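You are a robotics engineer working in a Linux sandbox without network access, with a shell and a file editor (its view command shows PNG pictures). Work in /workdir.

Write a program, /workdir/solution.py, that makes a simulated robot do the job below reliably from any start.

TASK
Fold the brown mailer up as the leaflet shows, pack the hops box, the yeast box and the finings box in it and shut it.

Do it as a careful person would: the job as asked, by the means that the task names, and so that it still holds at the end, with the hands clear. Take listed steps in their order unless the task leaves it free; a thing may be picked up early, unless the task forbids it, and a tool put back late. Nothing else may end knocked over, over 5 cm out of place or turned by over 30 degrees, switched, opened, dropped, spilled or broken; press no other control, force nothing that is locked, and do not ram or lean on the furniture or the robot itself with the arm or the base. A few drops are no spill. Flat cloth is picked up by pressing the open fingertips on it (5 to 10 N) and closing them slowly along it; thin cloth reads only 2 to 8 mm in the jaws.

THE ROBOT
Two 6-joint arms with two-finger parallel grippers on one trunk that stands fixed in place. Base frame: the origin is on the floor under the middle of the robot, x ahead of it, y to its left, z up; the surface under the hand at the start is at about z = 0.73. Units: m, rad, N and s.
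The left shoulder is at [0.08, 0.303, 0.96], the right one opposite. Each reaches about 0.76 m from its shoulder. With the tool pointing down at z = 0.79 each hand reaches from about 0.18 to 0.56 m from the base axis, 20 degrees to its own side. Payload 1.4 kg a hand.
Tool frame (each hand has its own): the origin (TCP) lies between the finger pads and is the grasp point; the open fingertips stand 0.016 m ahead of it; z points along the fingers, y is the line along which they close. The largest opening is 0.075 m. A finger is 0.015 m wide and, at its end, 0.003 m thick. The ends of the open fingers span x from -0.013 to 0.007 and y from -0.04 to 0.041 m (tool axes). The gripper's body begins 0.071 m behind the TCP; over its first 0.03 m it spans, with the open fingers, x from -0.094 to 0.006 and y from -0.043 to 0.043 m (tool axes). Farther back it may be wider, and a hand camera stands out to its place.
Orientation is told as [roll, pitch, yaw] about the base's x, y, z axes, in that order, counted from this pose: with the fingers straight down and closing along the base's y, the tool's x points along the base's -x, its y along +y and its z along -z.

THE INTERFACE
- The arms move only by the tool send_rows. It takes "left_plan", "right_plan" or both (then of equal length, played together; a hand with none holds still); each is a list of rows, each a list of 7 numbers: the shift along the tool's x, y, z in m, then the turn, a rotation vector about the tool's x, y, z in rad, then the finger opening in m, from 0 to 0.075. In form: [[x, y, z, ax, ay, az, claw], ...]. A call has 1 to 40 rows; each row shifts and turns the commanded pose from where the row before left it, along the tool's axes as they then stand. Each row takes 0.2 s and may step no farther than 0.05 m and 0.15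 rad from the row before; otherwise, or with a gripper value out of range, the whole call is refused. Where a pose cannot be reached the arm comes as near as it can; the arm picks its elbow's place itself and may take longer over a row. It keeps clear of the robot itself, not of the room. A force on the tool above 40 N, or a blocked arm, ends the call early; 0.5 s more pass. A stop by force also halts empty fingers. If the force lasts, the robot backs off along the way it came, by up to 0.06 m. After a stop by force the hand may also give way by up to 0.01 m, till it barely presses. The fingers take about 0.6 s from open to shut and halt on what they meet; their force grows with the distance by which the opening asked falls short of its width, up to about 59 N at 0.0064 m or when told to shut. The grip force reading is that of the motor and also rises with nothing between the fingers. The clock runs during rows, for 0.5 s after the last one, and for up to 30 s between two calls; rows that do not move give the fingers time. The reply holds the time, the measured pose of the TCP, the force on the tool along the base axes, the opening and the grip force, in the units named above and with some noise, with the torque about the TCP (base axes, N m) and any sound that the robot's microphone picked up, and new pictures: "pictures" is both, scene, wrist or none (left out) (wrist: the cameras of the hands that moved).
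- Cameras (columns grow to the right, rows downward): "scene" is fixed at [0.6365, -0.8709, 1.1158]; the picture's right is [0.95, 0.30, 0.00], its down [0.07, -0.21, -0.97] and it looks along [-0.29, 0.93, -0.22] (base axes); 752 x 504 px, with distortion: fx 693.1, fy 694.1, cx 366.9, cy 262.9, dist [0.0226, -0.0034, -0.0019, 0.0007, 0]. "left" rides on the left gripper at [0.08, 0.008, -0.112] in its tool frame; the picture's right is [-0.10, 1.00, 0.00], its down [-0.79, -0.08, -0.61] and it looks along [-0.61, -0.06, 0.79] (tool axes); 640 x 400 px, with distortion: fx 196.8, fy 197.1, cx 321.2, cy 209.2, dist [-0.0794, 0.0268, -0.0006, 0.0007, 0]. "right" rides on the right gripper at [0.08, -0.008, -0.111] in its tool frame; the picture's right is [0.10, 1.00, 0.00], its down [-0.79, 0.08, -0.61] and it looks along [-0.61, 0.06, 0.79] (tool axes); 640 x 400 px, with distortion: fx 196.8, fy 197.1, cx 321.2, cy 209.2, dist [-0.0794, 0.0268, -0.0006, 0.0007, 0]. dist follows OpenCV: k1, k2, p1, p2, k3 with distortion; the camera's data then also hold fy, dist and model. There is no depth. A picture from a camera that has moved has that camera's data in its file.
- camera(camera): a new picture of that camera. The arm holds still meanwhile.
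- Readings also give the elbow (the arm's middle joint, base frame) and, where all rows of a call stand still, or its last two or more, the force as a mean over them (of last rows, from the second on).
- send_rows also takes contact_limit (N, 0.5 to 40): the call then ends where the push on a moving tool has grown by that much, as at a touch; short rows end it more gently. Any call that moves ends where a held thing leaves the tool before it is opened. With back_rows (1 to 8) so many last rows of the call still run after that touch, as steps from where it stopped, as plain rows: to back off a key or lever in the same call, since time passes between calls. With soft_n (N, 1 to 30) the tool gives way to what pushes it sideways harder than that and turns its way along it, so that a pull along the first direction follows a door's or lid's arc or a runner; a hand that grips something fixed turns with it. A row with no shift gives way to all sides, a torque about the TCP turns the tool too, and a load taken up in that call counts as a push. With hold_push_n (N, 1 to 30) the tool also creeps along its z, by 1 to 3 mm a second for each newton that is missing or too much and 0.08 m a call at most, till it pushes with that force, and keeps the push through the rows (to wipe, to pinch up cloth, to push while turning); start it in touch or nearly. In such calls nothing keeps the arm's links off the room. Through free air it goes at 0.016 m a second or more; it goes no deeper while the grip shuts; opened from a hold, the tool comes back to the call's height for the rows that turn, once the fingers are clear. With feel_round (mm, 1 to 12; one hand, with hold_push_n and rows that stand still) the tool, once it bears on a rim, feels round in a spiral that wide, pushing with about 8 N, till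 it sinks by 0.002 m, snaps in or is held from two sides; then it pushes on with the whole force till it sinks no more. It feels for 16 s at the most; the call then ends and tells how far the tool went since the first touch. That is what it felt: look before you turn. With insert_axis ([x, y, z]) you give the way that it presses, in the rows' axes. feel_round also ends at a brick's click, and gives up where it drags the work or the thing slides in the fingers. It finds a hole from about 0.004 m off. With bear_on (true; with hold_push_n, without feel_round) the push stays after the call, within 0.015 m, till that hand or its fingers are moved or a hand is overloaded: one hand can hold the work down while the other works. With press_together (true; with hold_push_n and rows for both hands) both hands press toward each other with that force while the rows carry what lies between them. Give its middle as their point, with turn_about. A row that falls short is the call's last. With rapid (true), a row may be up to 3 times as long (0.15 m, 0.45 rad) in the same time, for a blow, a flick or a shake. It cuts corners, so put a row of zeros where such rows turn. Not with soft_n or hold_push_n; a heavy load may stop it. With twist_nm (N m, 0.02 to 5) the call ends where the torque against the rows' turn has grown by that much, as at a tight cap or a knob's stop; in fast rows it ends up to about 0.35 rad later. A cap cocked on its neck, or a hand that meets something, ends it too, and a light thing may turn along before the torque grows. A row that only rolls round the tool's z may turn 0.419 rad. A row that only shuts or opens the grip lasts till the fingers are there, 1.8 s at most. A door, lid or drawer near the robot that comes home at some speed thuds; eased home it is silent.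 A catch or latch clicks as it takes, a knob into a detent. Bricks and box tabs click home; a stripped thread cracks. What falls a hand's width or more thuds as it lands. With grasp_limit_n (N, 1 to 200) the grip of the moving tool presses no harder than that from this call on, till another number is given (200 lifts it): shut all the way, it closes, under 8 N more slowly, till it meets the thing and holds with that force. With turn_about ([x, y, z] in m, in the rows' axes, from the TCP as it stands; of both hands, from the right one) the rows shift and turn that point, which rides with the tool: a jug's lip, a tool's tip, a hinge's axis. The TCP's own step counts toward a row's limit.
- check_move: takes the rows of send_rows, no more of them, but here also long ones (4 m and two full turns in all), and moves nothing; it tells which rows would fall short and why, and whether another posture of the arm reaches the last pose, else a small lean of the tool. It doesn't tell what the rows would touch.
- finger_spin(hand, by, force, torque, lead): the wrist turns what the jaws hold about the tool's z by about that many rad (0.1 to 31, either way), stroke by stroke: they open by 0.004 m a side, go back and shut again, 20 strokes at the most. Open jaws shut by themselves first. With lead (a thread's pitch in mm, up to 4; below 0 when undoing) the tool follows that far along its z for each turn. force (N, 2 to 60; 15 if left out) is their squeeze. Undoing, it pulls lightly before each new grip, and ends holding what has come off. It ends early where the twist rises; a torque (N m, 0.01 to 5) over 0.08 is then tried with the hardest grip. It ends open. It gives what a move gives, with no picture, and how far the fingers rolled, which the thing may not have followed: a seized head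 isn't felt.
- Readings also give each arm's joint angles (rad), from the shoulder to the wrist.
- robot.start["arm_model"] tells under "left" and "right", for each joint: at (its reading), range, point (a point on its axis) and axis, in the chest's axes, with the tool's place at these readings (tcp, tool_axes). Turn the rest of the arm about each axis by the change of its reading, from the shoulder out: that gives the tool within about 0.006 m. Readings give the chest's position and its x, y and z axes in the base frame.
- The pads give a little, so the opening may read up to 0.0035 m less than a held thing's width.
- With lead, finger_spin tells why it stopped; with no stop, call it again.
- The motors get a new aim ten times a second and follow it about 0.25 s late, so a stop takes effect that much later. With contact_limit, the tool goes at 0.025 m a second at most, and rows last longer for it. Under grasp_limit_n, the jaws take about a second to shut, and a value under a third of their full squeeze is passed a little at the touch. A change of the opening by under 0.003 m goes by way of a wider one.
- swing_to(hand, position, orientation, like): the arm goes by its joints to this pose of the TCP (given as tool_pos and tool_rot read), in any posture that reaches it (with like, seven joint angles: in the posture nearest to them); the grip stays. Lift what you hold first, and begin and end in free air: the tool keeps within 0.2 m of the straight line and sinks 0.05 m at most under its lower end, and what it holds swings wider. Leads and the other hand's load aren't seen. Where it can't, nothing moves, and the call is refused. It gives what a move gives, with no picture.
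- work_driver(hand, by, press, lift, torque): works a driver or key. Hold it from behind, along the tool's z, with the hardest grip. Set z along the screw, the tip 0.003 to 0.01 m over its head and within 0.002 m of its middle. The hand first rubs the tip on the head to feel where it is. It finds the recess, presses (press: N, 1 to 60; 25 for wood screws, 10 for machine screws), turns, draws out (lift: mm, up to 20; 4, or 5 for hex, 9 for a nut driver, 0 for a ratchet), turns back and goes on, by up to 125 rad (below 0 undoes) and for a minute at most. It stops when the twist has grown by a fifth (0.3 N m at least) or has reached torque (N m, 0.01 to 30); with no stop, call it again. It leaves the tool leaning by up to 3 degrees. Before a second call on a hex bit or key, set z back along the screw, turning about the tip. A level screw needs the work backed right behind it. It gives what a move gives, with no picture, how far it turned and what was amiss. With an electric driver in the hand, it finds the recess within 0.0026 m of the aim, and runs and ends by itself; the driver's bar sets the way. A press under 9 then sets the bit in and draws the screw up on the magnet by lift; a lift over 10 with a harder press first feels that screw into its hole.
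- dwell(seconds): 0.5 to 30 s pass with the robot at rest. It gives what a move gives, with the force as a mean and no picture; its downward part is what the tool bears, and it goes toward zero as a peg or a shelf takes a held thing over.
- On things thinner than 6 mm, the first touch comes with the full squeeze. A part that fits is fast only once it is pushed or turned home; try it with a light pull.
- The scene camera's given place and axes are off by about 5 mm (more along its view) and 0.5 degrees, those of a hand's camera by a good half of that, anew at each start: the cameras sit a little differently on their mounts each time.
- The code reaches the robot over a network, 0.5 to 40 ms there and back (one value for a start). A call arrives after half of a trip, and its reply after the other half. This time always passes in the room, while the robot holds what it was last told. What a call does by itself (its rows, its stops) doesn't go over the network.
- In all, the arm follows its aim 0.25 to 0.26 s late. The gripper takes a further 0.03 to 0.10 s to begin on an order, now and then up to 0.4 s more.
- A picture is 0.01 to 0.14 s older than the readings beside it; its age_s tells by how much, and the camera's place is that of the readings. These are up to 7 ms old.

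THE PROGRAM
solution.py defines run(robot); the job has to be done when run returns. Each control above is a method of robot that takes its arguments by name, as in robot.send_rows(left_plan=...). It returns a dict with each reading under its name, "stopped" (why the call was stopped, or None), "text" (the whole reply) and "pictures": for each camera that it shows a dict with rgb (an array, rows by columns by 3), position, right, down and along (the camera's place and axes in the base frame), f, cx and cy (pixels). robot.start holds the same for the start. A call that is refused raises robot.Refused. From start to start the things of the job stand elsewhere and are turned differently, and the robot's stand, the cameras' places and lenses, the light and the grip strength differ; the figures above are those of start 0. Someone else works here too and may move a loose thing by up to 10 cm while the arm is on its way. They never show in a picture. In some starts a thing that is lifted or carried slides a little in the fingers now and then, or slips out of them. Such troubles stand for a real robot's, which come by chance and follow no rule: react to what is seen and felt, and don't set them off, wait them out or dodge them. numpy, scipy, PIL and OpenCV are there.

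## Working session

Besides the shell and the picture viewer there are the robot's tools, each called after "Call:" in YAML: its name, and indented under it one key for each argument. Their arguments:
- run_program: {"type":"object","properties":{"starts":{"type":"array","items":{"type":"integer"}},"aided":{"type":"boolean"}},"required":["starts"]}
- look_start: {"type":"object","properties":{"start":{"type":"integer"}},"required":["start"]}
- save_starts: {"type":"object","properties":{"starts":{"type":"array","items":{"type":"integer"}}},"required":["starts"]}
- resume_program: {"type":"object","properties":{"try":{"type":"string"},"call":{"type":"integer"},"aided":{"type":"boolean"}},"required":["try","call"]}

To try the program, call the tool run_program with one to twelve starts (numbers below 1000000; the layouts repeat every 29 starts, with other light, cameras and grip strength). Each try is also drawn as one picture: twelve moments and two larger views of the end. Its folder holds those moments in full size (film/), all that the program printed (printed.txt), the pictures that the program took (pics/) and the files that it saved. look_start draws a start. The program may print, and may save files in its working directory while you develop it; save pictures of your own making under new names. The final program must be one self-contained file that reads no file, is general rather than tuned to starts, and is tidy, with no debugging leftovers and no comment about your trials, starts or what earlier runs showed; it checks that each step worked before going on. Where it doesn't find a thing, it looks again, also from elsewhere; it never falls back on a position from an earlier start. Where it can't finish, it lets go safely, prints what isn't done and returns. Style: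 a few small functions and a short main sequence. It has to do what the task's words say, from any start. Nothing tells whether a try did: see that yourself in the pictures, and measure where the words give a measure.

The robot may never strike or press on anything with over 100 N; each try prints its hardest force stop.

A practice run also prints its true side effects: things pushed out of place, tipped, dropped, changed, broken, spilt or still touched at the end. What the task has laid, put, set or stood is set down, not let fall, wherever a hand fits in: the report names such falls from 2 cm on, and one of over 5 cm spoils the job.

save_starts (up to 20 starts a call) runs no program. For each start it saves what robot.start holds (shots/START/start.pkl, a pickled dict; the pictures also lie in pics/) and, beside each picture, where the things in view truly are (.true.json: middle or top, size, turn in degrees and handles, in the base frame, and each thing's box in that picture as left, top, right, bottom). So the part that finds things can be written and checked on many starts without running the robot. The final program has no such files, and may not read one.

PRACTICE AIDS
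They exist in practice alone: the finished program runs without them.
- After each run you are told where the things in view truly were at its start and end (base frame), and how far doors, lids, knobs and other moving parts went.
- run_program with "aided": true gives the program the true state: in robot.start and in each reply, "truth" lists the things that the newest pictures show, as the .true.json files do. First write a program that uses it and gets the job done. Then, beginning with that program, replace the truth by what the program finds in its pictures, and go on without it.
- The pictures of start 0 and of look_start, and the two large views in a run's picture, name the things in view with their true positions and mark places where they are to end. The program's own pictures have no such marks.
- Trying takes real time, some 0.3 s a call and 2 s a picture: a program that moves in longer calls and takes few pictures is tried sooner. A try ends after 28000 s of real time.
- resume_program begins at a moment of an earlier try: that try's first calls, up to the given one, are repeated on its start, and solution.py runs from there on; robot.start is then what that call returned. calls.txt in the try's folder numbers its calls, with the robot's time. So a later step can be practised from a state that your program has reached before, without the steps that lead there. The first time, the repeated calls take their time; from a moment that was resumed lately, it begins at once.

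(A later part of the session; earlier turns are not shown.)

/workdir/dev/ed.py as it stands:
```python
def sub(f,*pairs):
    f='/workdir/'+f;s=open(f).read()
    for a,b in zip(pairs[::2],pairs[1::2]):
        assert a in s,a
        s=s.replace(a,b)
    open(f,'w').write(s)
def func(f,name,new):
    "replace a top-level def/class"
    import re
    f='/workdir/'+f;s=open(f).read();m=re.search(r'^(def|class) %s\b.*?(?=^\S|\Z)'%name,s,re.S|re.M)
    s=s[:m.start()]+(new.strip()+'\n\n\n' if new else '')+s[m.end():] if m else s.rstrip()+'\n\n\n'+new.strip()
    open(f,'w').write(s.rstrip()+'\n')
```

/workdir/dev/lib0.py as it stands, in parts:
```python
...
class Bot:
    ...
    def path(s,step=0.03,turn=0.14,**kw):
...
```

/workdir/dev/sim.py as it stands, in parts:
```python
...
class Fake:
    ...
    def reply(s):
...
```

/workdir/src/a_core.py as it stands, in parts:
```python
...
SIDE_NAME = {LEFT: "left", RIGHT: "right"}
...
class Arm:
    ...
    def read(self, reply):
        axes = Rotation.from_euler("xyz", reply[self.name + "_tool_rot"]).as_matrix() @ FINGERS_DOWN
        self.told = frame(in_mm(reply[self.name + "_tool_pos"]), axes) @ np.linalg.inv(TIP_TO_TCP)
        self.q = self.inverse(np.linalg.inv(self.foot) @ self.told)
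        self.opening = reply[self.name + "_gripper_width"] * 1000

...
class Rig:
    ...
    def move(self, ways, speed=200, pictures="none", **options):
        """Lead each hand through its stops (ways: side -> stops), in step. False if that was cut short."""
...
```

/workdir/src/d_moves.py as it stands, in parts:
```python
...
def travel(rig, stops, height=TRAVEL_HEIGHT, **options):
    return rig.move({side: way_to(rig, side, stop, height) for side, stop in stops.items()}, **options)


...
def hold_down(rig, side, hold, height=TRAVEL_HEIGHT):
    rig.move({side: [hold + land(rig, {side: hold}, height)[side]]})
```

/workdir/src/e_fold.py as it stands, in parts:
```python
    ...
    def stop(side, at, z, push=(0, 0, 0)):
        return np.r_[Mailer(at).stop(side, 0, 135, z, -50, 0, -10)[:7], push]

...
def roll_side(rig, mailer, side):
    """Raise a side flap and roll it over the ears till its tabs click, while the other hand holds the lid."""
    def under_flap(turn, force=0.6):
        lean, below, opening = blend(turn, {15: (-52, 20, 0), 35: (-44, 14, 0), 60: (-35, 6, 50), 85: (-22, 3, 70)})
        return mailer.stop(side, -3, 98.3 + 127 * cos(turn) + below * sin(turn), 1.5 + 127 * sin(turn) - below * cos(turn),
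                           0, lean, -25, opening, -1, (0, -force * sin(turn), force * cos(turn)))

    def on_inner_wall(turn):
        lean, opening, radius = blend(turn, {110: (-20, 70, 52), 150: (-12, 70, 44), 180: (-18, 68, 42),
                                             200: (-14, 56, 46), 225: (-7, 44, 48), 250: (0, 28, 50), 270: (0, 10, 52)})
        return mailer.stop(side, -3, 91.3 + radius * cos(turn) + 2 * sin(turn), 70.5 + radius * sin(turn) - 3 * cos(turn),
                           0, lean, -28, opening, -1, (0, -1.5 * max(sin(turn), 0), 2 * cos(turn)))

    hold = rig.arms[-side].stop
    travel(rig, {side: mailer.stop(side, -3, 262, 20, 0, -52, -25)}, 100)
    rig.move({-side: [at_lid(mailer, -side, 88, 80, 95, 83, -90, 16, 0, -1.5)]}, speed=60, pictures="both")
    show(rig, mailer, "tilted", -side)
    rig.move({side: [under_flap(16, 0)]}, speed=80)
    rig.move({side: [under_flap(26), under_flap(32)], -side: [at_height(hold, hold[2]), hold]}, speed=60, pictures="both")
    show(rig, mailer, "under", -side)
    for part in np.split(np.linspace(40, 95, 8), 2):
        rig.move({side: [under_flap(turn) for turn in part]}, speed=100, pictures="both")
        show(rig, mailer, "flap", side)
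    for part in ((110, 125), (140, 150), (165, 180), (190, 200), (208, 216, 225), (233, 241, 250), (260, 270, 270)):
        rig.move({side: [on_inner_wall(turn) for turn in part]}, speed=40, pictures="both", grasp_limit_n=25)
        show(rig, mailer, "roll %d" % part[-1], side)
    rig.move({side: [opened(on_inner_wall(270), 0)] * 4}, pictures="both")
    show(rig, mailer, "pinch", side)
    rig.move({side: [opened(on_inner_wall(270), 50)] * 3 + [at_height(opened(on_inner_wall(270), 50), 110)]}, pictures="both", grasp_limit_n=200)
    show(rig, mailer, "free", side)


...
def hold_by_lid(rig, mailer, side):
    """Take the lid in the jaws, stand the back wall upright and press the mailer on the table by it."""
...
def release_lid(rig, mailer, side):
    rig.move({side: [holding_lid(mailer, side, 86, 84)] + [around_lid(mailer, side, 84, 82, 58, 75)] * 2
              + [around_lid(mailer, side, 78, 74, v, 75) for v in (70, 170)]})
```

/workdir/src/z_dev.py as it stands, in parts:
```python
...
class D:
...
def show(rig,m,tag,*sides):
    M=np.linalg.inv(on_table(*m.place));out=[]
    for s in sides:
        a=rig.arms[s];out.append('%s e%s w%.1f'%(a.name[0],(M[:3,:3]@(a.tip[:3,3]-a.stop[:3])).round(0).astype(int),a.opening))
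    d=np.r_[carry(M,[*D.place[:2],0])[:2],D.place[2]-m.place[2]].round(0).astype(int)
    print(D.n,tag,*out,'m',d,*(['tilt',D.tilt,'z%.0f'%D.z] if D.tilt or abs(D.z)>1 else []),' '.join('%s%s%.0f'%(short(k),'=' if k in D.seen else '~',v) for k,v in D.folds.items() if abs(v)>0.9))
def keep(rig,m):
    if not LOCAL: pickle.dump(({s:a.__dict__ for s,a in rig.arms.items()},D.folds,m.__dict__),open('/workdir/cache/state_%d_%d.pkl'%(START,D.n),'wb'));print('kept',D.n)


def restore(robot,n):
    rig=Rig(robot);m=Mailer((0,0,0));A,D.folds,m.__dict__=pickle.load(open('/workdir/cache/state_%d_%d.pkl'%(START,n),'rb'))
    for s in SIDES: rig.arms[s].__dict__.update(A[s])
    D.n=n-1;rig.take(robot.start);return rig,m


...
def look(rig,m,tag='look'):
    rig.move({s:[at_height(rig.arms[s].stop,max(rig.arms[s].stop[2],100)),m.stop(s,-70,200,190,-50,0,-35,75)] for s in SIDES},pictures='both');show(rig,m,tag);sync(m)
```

View /workdir/v/a.png

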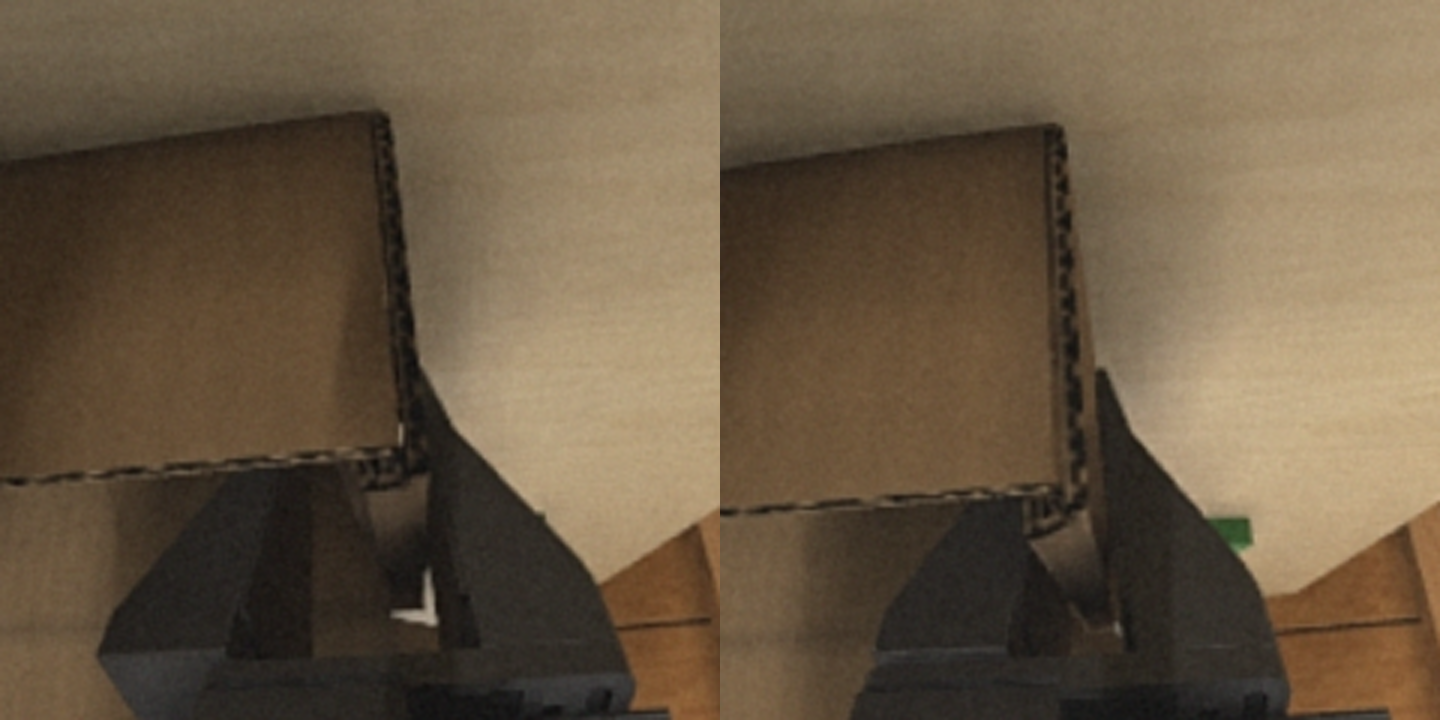

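Call:
resume_program:
  try: "runs/041_start6"
  call: 98
  aided: true

```text
start 6: the program ran to its end; ended at 319 s after 9 calls; force stops 0; side effects: refill box lid is still touched; refill box flap is still touched; picture: runs/042_start6/film.png
truly, at the start (base frame, m): brown mailer middle [0.391, -0.047, 0.731], turned -92.0 degrees; hops box middle [0.602, 0.195, 0.738], turned -26.0 degrees; brown mailer inside top [0.395, -0.047, 0.733], turned -92.0 degrees; yeast box middle [0.543, -0.317, 0.738], turned -75.0 degrees; finings box middle [0.689, -0.358, 0.738], turned -34.0 degrees; brown mailer right inner wall middle [0.383, -0.255, 0.731], turned to 0.0 degrees (shut 90.0, open 0.0); brown mailer right wall top middle [0.385, -0.218, 0.731], turned to 0.0 degrees (shut 90.0, open 0.0); brown mailer right front ear middle [0.292, -0.166, 0.731], turned to -0.0 degrees (shut 90.0, open 0.0); brown mailer right outer wall middle [0.386, -0.18, 0.731], turned to 0.0 degrees (shut 90.0, open 0.0); brown mailer left front ear middle [0.301, 0.079, 0.731], turned to -0.0 degrees (shut 90.0, open 0.0); brown mailer right back ear middle [0.481, -0.173, 0.731], turned to 0.0 degrees (shut 90.0, open 0.0); brown mailer front wall middle [0.295, -0.043, 0.731], turned to 0.0 degrees (shut 90.0, open 0.0); brown mailer left outer wall middle [0.396, 0.086, 0.731], turned to 0.0 degrees (shut 90.0, open 0.0); brown mailer left wall top middle [0.398, 0.124, 0.731], turned to 0.0 degrees (shut 90.0, open 0.0); brown mailer left inner wall middle [0.399, 0.161, 0.731], turned to 0.0 degrees (shut 90.0, open 0.0); brown mailer back wall middle [0.487, -0.051, 0.731], turned to -0.0 degrees (shut 90.0, open 0.0)
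truly, at the end (base frame, m): brown mailer middle [0.363, 0.003, 0.731], turned -89.0 degrees; hops box middle [0.601, 0.151, 0.738], turned -15.0 degrees; yeast box middle [0.543, -0.317, 0.738], turned -75.0 degrees; finings box middle [0.689, -0.358, 0.738], turned -34.0 degrees; brown mailer left outer wall middle [0.362, 0.101, 0.766], turned to 89.7 degrees (shut 90.0, open 0.0); brown mailer left inner wall middle [0.362, 0.094, 0.768], turned to 100.0 degrees (shut 90.0, open 0.0); brown mailer left front ear middle [0.325, 0.097, 0.767], turned to 89.5 degrees (shut 90.0, open 0.0); brown mailer left wall top middle [0.362, 0.098, 0.801], turned to 79.3 degrees (shut 90.0, open 0.0); brown mailer right lid wing middle [0.433, -0.11, 0.86], turned to -0.0 degrees (shut 90.0, open 0.0); brown mailer lid middle [0.431, 0.003, 0.86], turned to -8.6 degrees (shut 90.0, open 0.0); brown mailer tuck flap middle [0.443, 0.003, 0.95], turned to 0.8 degrees (shut 90.0, open 0.0); brown mailer front wall middle [0.298, 0.002, 0.766], turned to 84.2 degrees (shut 90.0, open 0.0); brown mailer back wall middle [0.424, 0.003, 0.766], turned to 91.1 degrees (shut 90.0, open 0.0); brown mailer left lid wing middle [0.431, 0.116, 0.86], turned to -2.4 degrees (shut 90.0, open 0.0); brown mailer right back ear middle [0.397, -0.091, 0.764], turned to 91.4 degrees (shut 90.0, open 0.0); brown mailer right front ear middle [0.327, -0.091, 0.767], turned to 94.4 degrees (shut 90.0, open 0.0)
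truly, parts that move: brown mailer right inner wall turns from 90 (shut) to 0 (open) degrees: 0 at the start, 0 to 0.1 on the way, 0.1 at the end; brown mailer right wall top turns from 90 (shut) to 0 (open) degrees: 0 at the start, 0 to 0.1 on the way, 0.1 at the end; brown mailer right front ear turns from 90 (shut) to 0 (open) degrees: -0 at the start, -0 to 94.7 on the way, 94.4 at the end; brown mailer right outer wall turns from 90 (shut) to 0 (open) degrees: 0 at the start, 0 to 8 on the way, 8 at the end; brown mailer left front ear turns from 90 (shut) to 0 (open) degrees: -0 at the start, -0 to 93.1 on the way, 89.5 at the end; brown mailer right back ear turns from 90 (shut) to 0 (open) degrees: 0 at the start, 0 to 91.6 on the way, 91.4 at the end; brown mailer front wall turns from 90 (shut) to 0 (open) degrees: 0 at the start, 0 to 84.2 on the way, 84.2 at the end; brown mailer left outer wall turns from 90 (shut) to 0 (open) degrees: 0 at the start, 0 to 90.4 on the way, 89.7 at the end
99 down 4 [-4.8, 0.6, 20.8] l e[3 2 2] w8.9 m [4 2 1] FR=84 BA=91 LI=-8 lfe=90 lbe=90 lo=90 lt=70 li=111 lw=-2 rfe~94 rbe=92
100 down 8 [-6.8, 1.2, 24.3] l e[3 3 2] w8.9 m [4 2 1] FR=84 BA=91 LI=-8 lfe=90 lbe=90 lo=90 lt=72 li=108 lw=-2 rfe~94 rbe=92
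101 down 14 [-6.3, 1.1, 25.6] l e[2 3 0] w8.9 m [4 2 1] FR=84 BA=91 LI=-8 lfe=90 lbe=90 lo=90 lt=77 li=104 lw=-2 rfe~94 rbe=92
102 down 20 [-5.4, 0.3, 25.6] l e[ 1  5 -3] w8.9 m [4 2 1] FR=84 BA=91 LI=-8 lfe=90 lbe=90 lo=90 lt=78 li=102 lw=-2 rfe~94 rbe=92
103 grip 59 [-6.9, 2.3, 26.7] l e[3 3 0] w8.5 m [4 2 1] FR=84 BA=91 LI=-8 lfe=90 lbe=90 lo=90 lt=79 li=102 lw=-2 rfe~94 rbe=92
   #104 heard: click, click
104 grip 8 [-2.1, 1.6, 11.2] l e[ 3  2 -4] w9.2 m [4 2 1] FR=84 BA=91 LI=-8 lfe=90 lbe=90 lo=90 lt=80 li=100 lw=-2 rfe~94 rbe=91
105 open 12 l e[-2  2 -5] w12.2 m [3 3 1] FR=84 BA=91 LI=-9 lfe=90 lbe=90 lo=90 lt=79 li=100 lw=-2 rfe~94 rbe=91
106 open 16 l e[-2  1 -5] w16.3 m [3 3 1] FR=84 BA=91 LI=-9 lfe=90 lbe=90 lo=90 lt=79 li=100 lw=-2 rfe~94 rbe=91
107 open 30 l e[-2  1 -5] w30.3 m [3 3 1] FR=84 BA=91 LI=-9 lfe=90 lbe=90 lo=90 lt=79 li=100 lw=-2 rfe~94 rbe=91
```

```bash
cd /workdir
python - <<'E'
import sys;sys.path.insert(0,'dev')
from ed import *
s=open('src/e_fold.py').read()
i=s.index('    for part in np.split(np.linspace(40, 95, 8), 2):');j=s.index('show(rig, mailer, "free", side)')+len('show(rig, mailer, "free", side)')
s=s[:i]+'''    rig.move({side: [under_flap(turn) for turn in np.linspace(40, 95, 8)]}, speed=100)
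    rig.move({side: [on_inner_wall(turn) for turn in (110, 130, 150, 170, *np.linspace(185, 265, 10))] + [on_wall(17)] * 5},
             speed=50, pictures="both", grasp_limit_n=25)
    show(rig, mailer, "pinch", side)
    rig.move({side: [on_wall(17, 0, 16)]}, pictures="both")
    show(rig, mailer, "down %s" % rig.reply[SIDE_NAME[side] + "_ft_force"], side)
    rig.move({side: [on_wall(17, 40)] * 3 + [on_wall(90, 40)]}, pictures="both", grasp_limit_n=200)
    show(rig, mailer, "free", side)
    for force in (6, 12):
        hold_down(rig, side, mailer.stop(side, -12, 92.5, 73.5, 0, 0, -20, push=(0, 0, -force)), 90)
        rig.move({side: [rig.arms[side].stop]}, pictures="both")
        show(rig, mailer, "top %s" % rig.reply[SIDE_NAME[side] + "_ft_force"], side)
    rig.move({side: [on_wall(110)]}, pictures="both")
    show(rig, mailer, "free", side)'''+s[j:]
s=s.replace('''    hold = rig.arms[-side].stop
    travel(rig, {side: mailer.stop(side, -3, 262''','''    def on_wall(z, opening=0, force=0):
        return mailer.stop(side, -3, 96, z, 0, 0, -28, opening, push=(0, 0, -force))

    hold = rig.arms[-side].stop
    travel(rig, {side: mailer.stop(side, -3, 262''')
open('src/e_fold.py','w').write(s)
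E
cat > dev/x15.py <<'E'
def trial(robot):
    rig,m=restore(robot,84)
    D.m=m;s=-1
    roll_side(rig,m,-s);release_lid(rig,m,s);look(rig,m);keep(rig,m)
    if m.folds['outer',1]<85: return
    s=1;hold_by_lid(rig,m,s);keep(rig,m);roll_side(rig,m,-s);release_lid(rig,m,s);look(rig,m);keep(rig,m)
E
./mk x15
```

```text
(no output)
```

Call:
resume_program:
  try: "runs/040_start6"
  call: 84
  aided: true

```text
start 6: the program ran to its end; ended at 363 s after 41 calls; force stops 0; side effects: none; picture: runs/043_start6/film.png
truly, at the start (base frame, m): brown mailer middle [0.391, -0.047, 0.731], turned -92.0 degrees; hops box middle [0.602, 0.195, 0.738], turned -26.0 degrees; brown mailer inside top [0.395, -0.047, 0.733], turned -92.0 degrees; yeast box middle [0.543, -0.317, 0.738], turned -75.0 degrees; finings box middle [0.689, -0.358, 0.738], turned -34.0 degrees; brown mailer right inner wall middle [0.383, -0.255, 0.731], turned to 0.0 degrees (shut 90.0, open 0.0); brown mailer right wall top middle [0.385, -0.218, 0.731], turned to 0.0 degrees (shut 90.0, open 0.0); brown mailer right front ear middle [0.292, -0.166, 0.731], turned to -0.0 degrees (shut 90.0, open 0.0); brown mailer right outer wall middle [0.386, -0.18, 0.731], turned to 0.0 degrees (shut 90.0, open 0.0); brown mailer left front ear middle [0.301, 0.079, 0.731], turned to -0.0 degrees (shut 90.0, open 0.0); brown mailer right back ear middle [0.481, -0.173, 0.731], turned to 0.0 degrees (shut 90.0, open 0.0); brown mailer front wall middle [0.295, -0.043, 0.731], turned to 0.0 degrees (shut 90.0, open 0.0); brown mailer left outer wall middle [0.396, 0.086, 0.731], turned to 0.0 degrees (shut 90.0, open 0.0); brown mailer left wall top middle [0.398, 0.124,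 0.731], turned to 0.0 degrees (shut 90.0, open 0.0); brown mailer left inner wall middle [0.399, 0.161, 0.731], turned to 0.0 degrees (shut 90.0, open 0.0); brown mailer back wall middle [0.487, -0.051, 0.731], turned to -0.0 degrees (shut 90.0, open 0.0)
truly, at the end (base frame, m): brown mailer middle [0.363, 0.002, 0.731], turned -90.0 degrees; hops box middle [0.601, 0.151, 0.738], turned -15.0 degrees; brown mailer inside top [0.367, 0.002, 0.733], turned -90.0 degrees; yeast box middle [0.543, -0.317, 0.738], turned -75.0 degrees; finings box middle [0.689, -0.358, 0.738], turned -34.0 degrees; brown mailer right lid wing middle [0.433, -0.112, 0.86], turned to -0.1 degrees (shut 90.0, open 0.0); brown mailer left wall top middle [0.363, 0.097, 0.801], turned to 85.4 degrees (shut 90.0, open 0.0); brown mailer left lid wing middle [0.434, 0.114, 0.86], turned to 1.1 degrees (shut 90.0, open 0.0); brown mailer right wall top middle [0.362, -0.093, 0.801], turned to 83.8 degrees (shut 90.0, open 0.0); brown mailer left front ear middle [0.326, 0.097, 0.767], turned to 89.5 degrees (shut 90.0, open 0.0); brown mailer right front ear middle [0.325, -0.093, 0.767], turned to 89.6 degrees (shut 90.0, open 0.0); brown mailer left outer wall middle [0.364, 0.1, 0.766], turned to 89.6 degrees (shut 90.0, open 0.0); brown mailer right outer wall middle [0.362, -0.097, 0.766], turned to 89.6 degrees (shut 90.0, open 0.0); brown mailer left inner wall middle [0.363, 0.093, 0.767], turned to 94.0 degrees (shut 90.0, open 0.0); brown mailer right inner wall middle [0.362, -0.09, 0.767], turned to 95.5 degrees (shut 90.0, open 0.0); brown mailer right back ear middle [0.395, -0.094, 0.764], turned to 89.6 degrees (shut 90.0, open 0.0)
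truly, parts that move: brown mailer right inner wall turns from 90 (shut) to 0 (open) degrees: 0 at the start, 0 to 107 on the way, 95.5 at the end; brown mailer right wall top turns from 90 (shut) to 0 (open) degrees: 0 at the start, 0 to 83.9 on the way, 83.8 at the end; brown mailer right front ear turns from 90 (shut) to 0 (open) degrees: -0 at the start, -0 to 94.7 on the way, 89.6 at the end; brown mailer right outer wall turns from 90 (shut) to 0 (open) degrees: 0 at the start, 0 to 90.4 on the way, 89.6 at the end; brown mailer left front ear turns from 90 (shut) to 0 (open) degrees: -0 at the start, -0 to 93.1 on the way, 89.5 at the end; brown mailer right back ear turns from 90 (shut) to 0 (open) degrees: 0 at the start, 0 to 91.6 on the way, 89.6 at the end; brown mailer front wall turns from 90 (shut) to 0 (open) degrees: 0 at the start, 0 to 84.5 on the way, 84.5 at the end; brown mailer left outer wall turns from 90 (shut) to 0 (open) degrees: 0 at the start, 0 to 90.4 on the way, 89.6 at the end
86 tilted r e[0 1 0] w2.2 m [ 4  1 -1] tilt 8 z15 FR~83 BA=90 LI=-10 lfe=93 lbe~90 rfe=94 rbe=92 ro=8
88 under r e[-1  1 -2] w2.2 m [3 3 1] FR=83 BA=92 LI=-10 lfe=93 lbe=90 lo=22 li=9 rfe=94 rbe=92
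90 pinch l e[3 2 2] w8.9 m [3 3 1] FR=84 BA=91 LI=-9 lfe=90 lbe=90 lo=90 lt=71 li=109 lw=-2 rfe~94 rbe=92
91 down [-4.1, 1.4, 27.3] l e[ 2  4 -1] w8.9 m [3 3 1] FR=84 BA=91 LI=-8 lfe=90 lbe=90 lo=90 lt=72 li=108 lw=-2 rfe~94 rbe=92
92 free l e[ 6 -4  0] w39.6 m [3 3 1] FR=84 BA=91 LI=-9 lfe=90 lbe=90 lo=90 lt=72 li=107 lw=-2 rfe~94 rbe~92
   #94 heard: click, click
96 top [-1.1, 0.9, 12.3] l e[-2  1  0] w0.0 m [3 3 1] FR=84 BA=91 LI=-9 lfe=90 lbe=90 lo=90 lt=81 li=99 lw=-2 rfe~94 rbe~92
100 top [-1.4, 0.3, 18.5] l e[-3  1 -1] w0.0 m [3 3 1] FR=84 BA=91 LI=-9 lfe=90 lbe=90 lo=90 lt=85 li=95 lw=-2 rfe~94 rbe~92
101 free l e[ 0  0 -1] w0.0 m [3 3 1] FR=84 BA~91 LI=-9 lfe=90 lbe=90 lo=90 lt=85 li=94 lw=-2 rfe~94 rbe=92
103 look m [3 2 1] FR~84 BA~91 LI~-11 lfe=90 lbe~90 lo=90 lt=85 li=94 lw=-2 rfe=94 rbe=92
kept 103
106 lid held l e[ 2  2 -3] w2.2 m [5 1 1] FR=84 BA=91 LI=-9 lfe=90 lbe~90 lo=90 lt=85 li=94 lw=2 rfe=94 rbe~92
kept 106
108 tilted l e[ 0  1 -2] w2.2 m [6 2 2] tilt 8 z15 FR~84 BA=91 LI=-11 lfe=90 lbe~90 lo=90 lt=85 li=94 lw=2 rfe~94 rbe~92
110 under l e[ 1  1 -2] w2.2 m [ 2 -1  0] FR~84 BA=91 LI=-9 lfe~90 lbe~90 lo~90 lt=85 li=94 lw=2 rfe=94 rbe=91 ro=22 rt=10 ri=9
112 pinch r e[4 4 7] w20.7 m [ 2 -1  0] FR=84 BA=91 LI=-9 lfe~90 lbe~90 lo~90 lt=85 li=94 lw=2 rfe=92 rbe~91 ro=90 rt=83 ri=82
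113 down [2.0, 0.3, 6.7] r e[ 0  0 -4] w9.2 m [ 2 -1  0] FR=84 BA=91 LI=-10 lfe~90 lbe~90 lo~90 lt=85 li~94 lw=2 rfe=90 rbe=90 ro=90 rt=73 ri=107
114 free r e[8 7 2] w40.0 m [ 2 -1  0] FR=84 BA~91 LI=-10 lfe~90 lbe~90 lo~90 lt=85 li~94 lw=2 rfe=90 rbe=90 ro=90 rt=74 ri=105
   #116 heard: click, click
118 top [-1.7, -1.5, 9.1] r e[-2  0  0] w0.0 m [ 2 -1  0] FR=84 BA~91 LI=-9 lfe~90 lbe~90 lo~90 lt=85 li~94 lw=2 rfe=90 rbe=90 ro=90 rt=81 ri=99
122 top [-1.6, -0.3, 14.9] r e[-2  0 -1] w0.0 m [ 2 -1  0] FR=84 BA~91 LI=-9 lfe~90 lbe~90 lo~90 lt=85 li~94 lw=2 rfe=90 rbe=90 ro=90 rt=84 ri=96
123 free r e[0 2 0] w0.0 m [ 2 -1  0] FR=84 BA~91 LI=-10 lfe~90 lbe~90 lo~90 lt=85 li~94 lw=2 rfe=90 rbe=90 ro=90 rt=84 ri=96
125 look m [3 2 0] FR~84 BA~91 LI~-11 lfe=90 lbe~90 lo=90 lt=85 li=94 lw=1 rfe=90 rbe=90 ro=90 rt=84 ri=96
kept 125
```

```bash
cd /workdir; ls; ls src dev runs | head -120
```

```text
__pycache__
cache
dev
mk
pics
runs
shots
solution.py
src
start0
v
dev:
an1.py
an2.py
an3.py
an4.py
an5.py
an6.py
an7.py
common.py
e1.py
e2.py
e3.py
e4.py
e5.py
e6.py
e7.py
e8.py
ed.py
fit0.py
fk.txt
geo.py
kin.py
lib0.py
load.py
pics.py
shot.py
sim.py
t1.py
t2.py
t3.py
t4.py
t5.py
x1.py
x10.py
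x11.py
x12.py
x13.py
x14.py
x15.py
x2.py
x3.py
x4.py
x5.py
x6.py
x7.py
x8.py
x9.py

runs:
003_start8
004_start6
005_start6
006_start6
007_start6
008_start6
009_start6
010_start6
011_start6
012_start6
013_start4
013_start9
014_start122
014_start151
014_start35
014_start6
014_start64
014_start93
015_start6
016_start6
017_start6
018_start6
019_start6
020_start6
021_start6
022_start6
023_start6
024_start6
025_start6
026_start6
027_start6
028_start6
029_start6
030_start6
031_start6
032_start6
033_start6
034_start6
035_start6
036_start6
037_start6
038_start6
039_start6
040_start6
041_start6
042_start6
043_start6

src:
a_core.py
b_card.py
c_survey.py
d_moves.py
e_fold.py
z_dev.py
```

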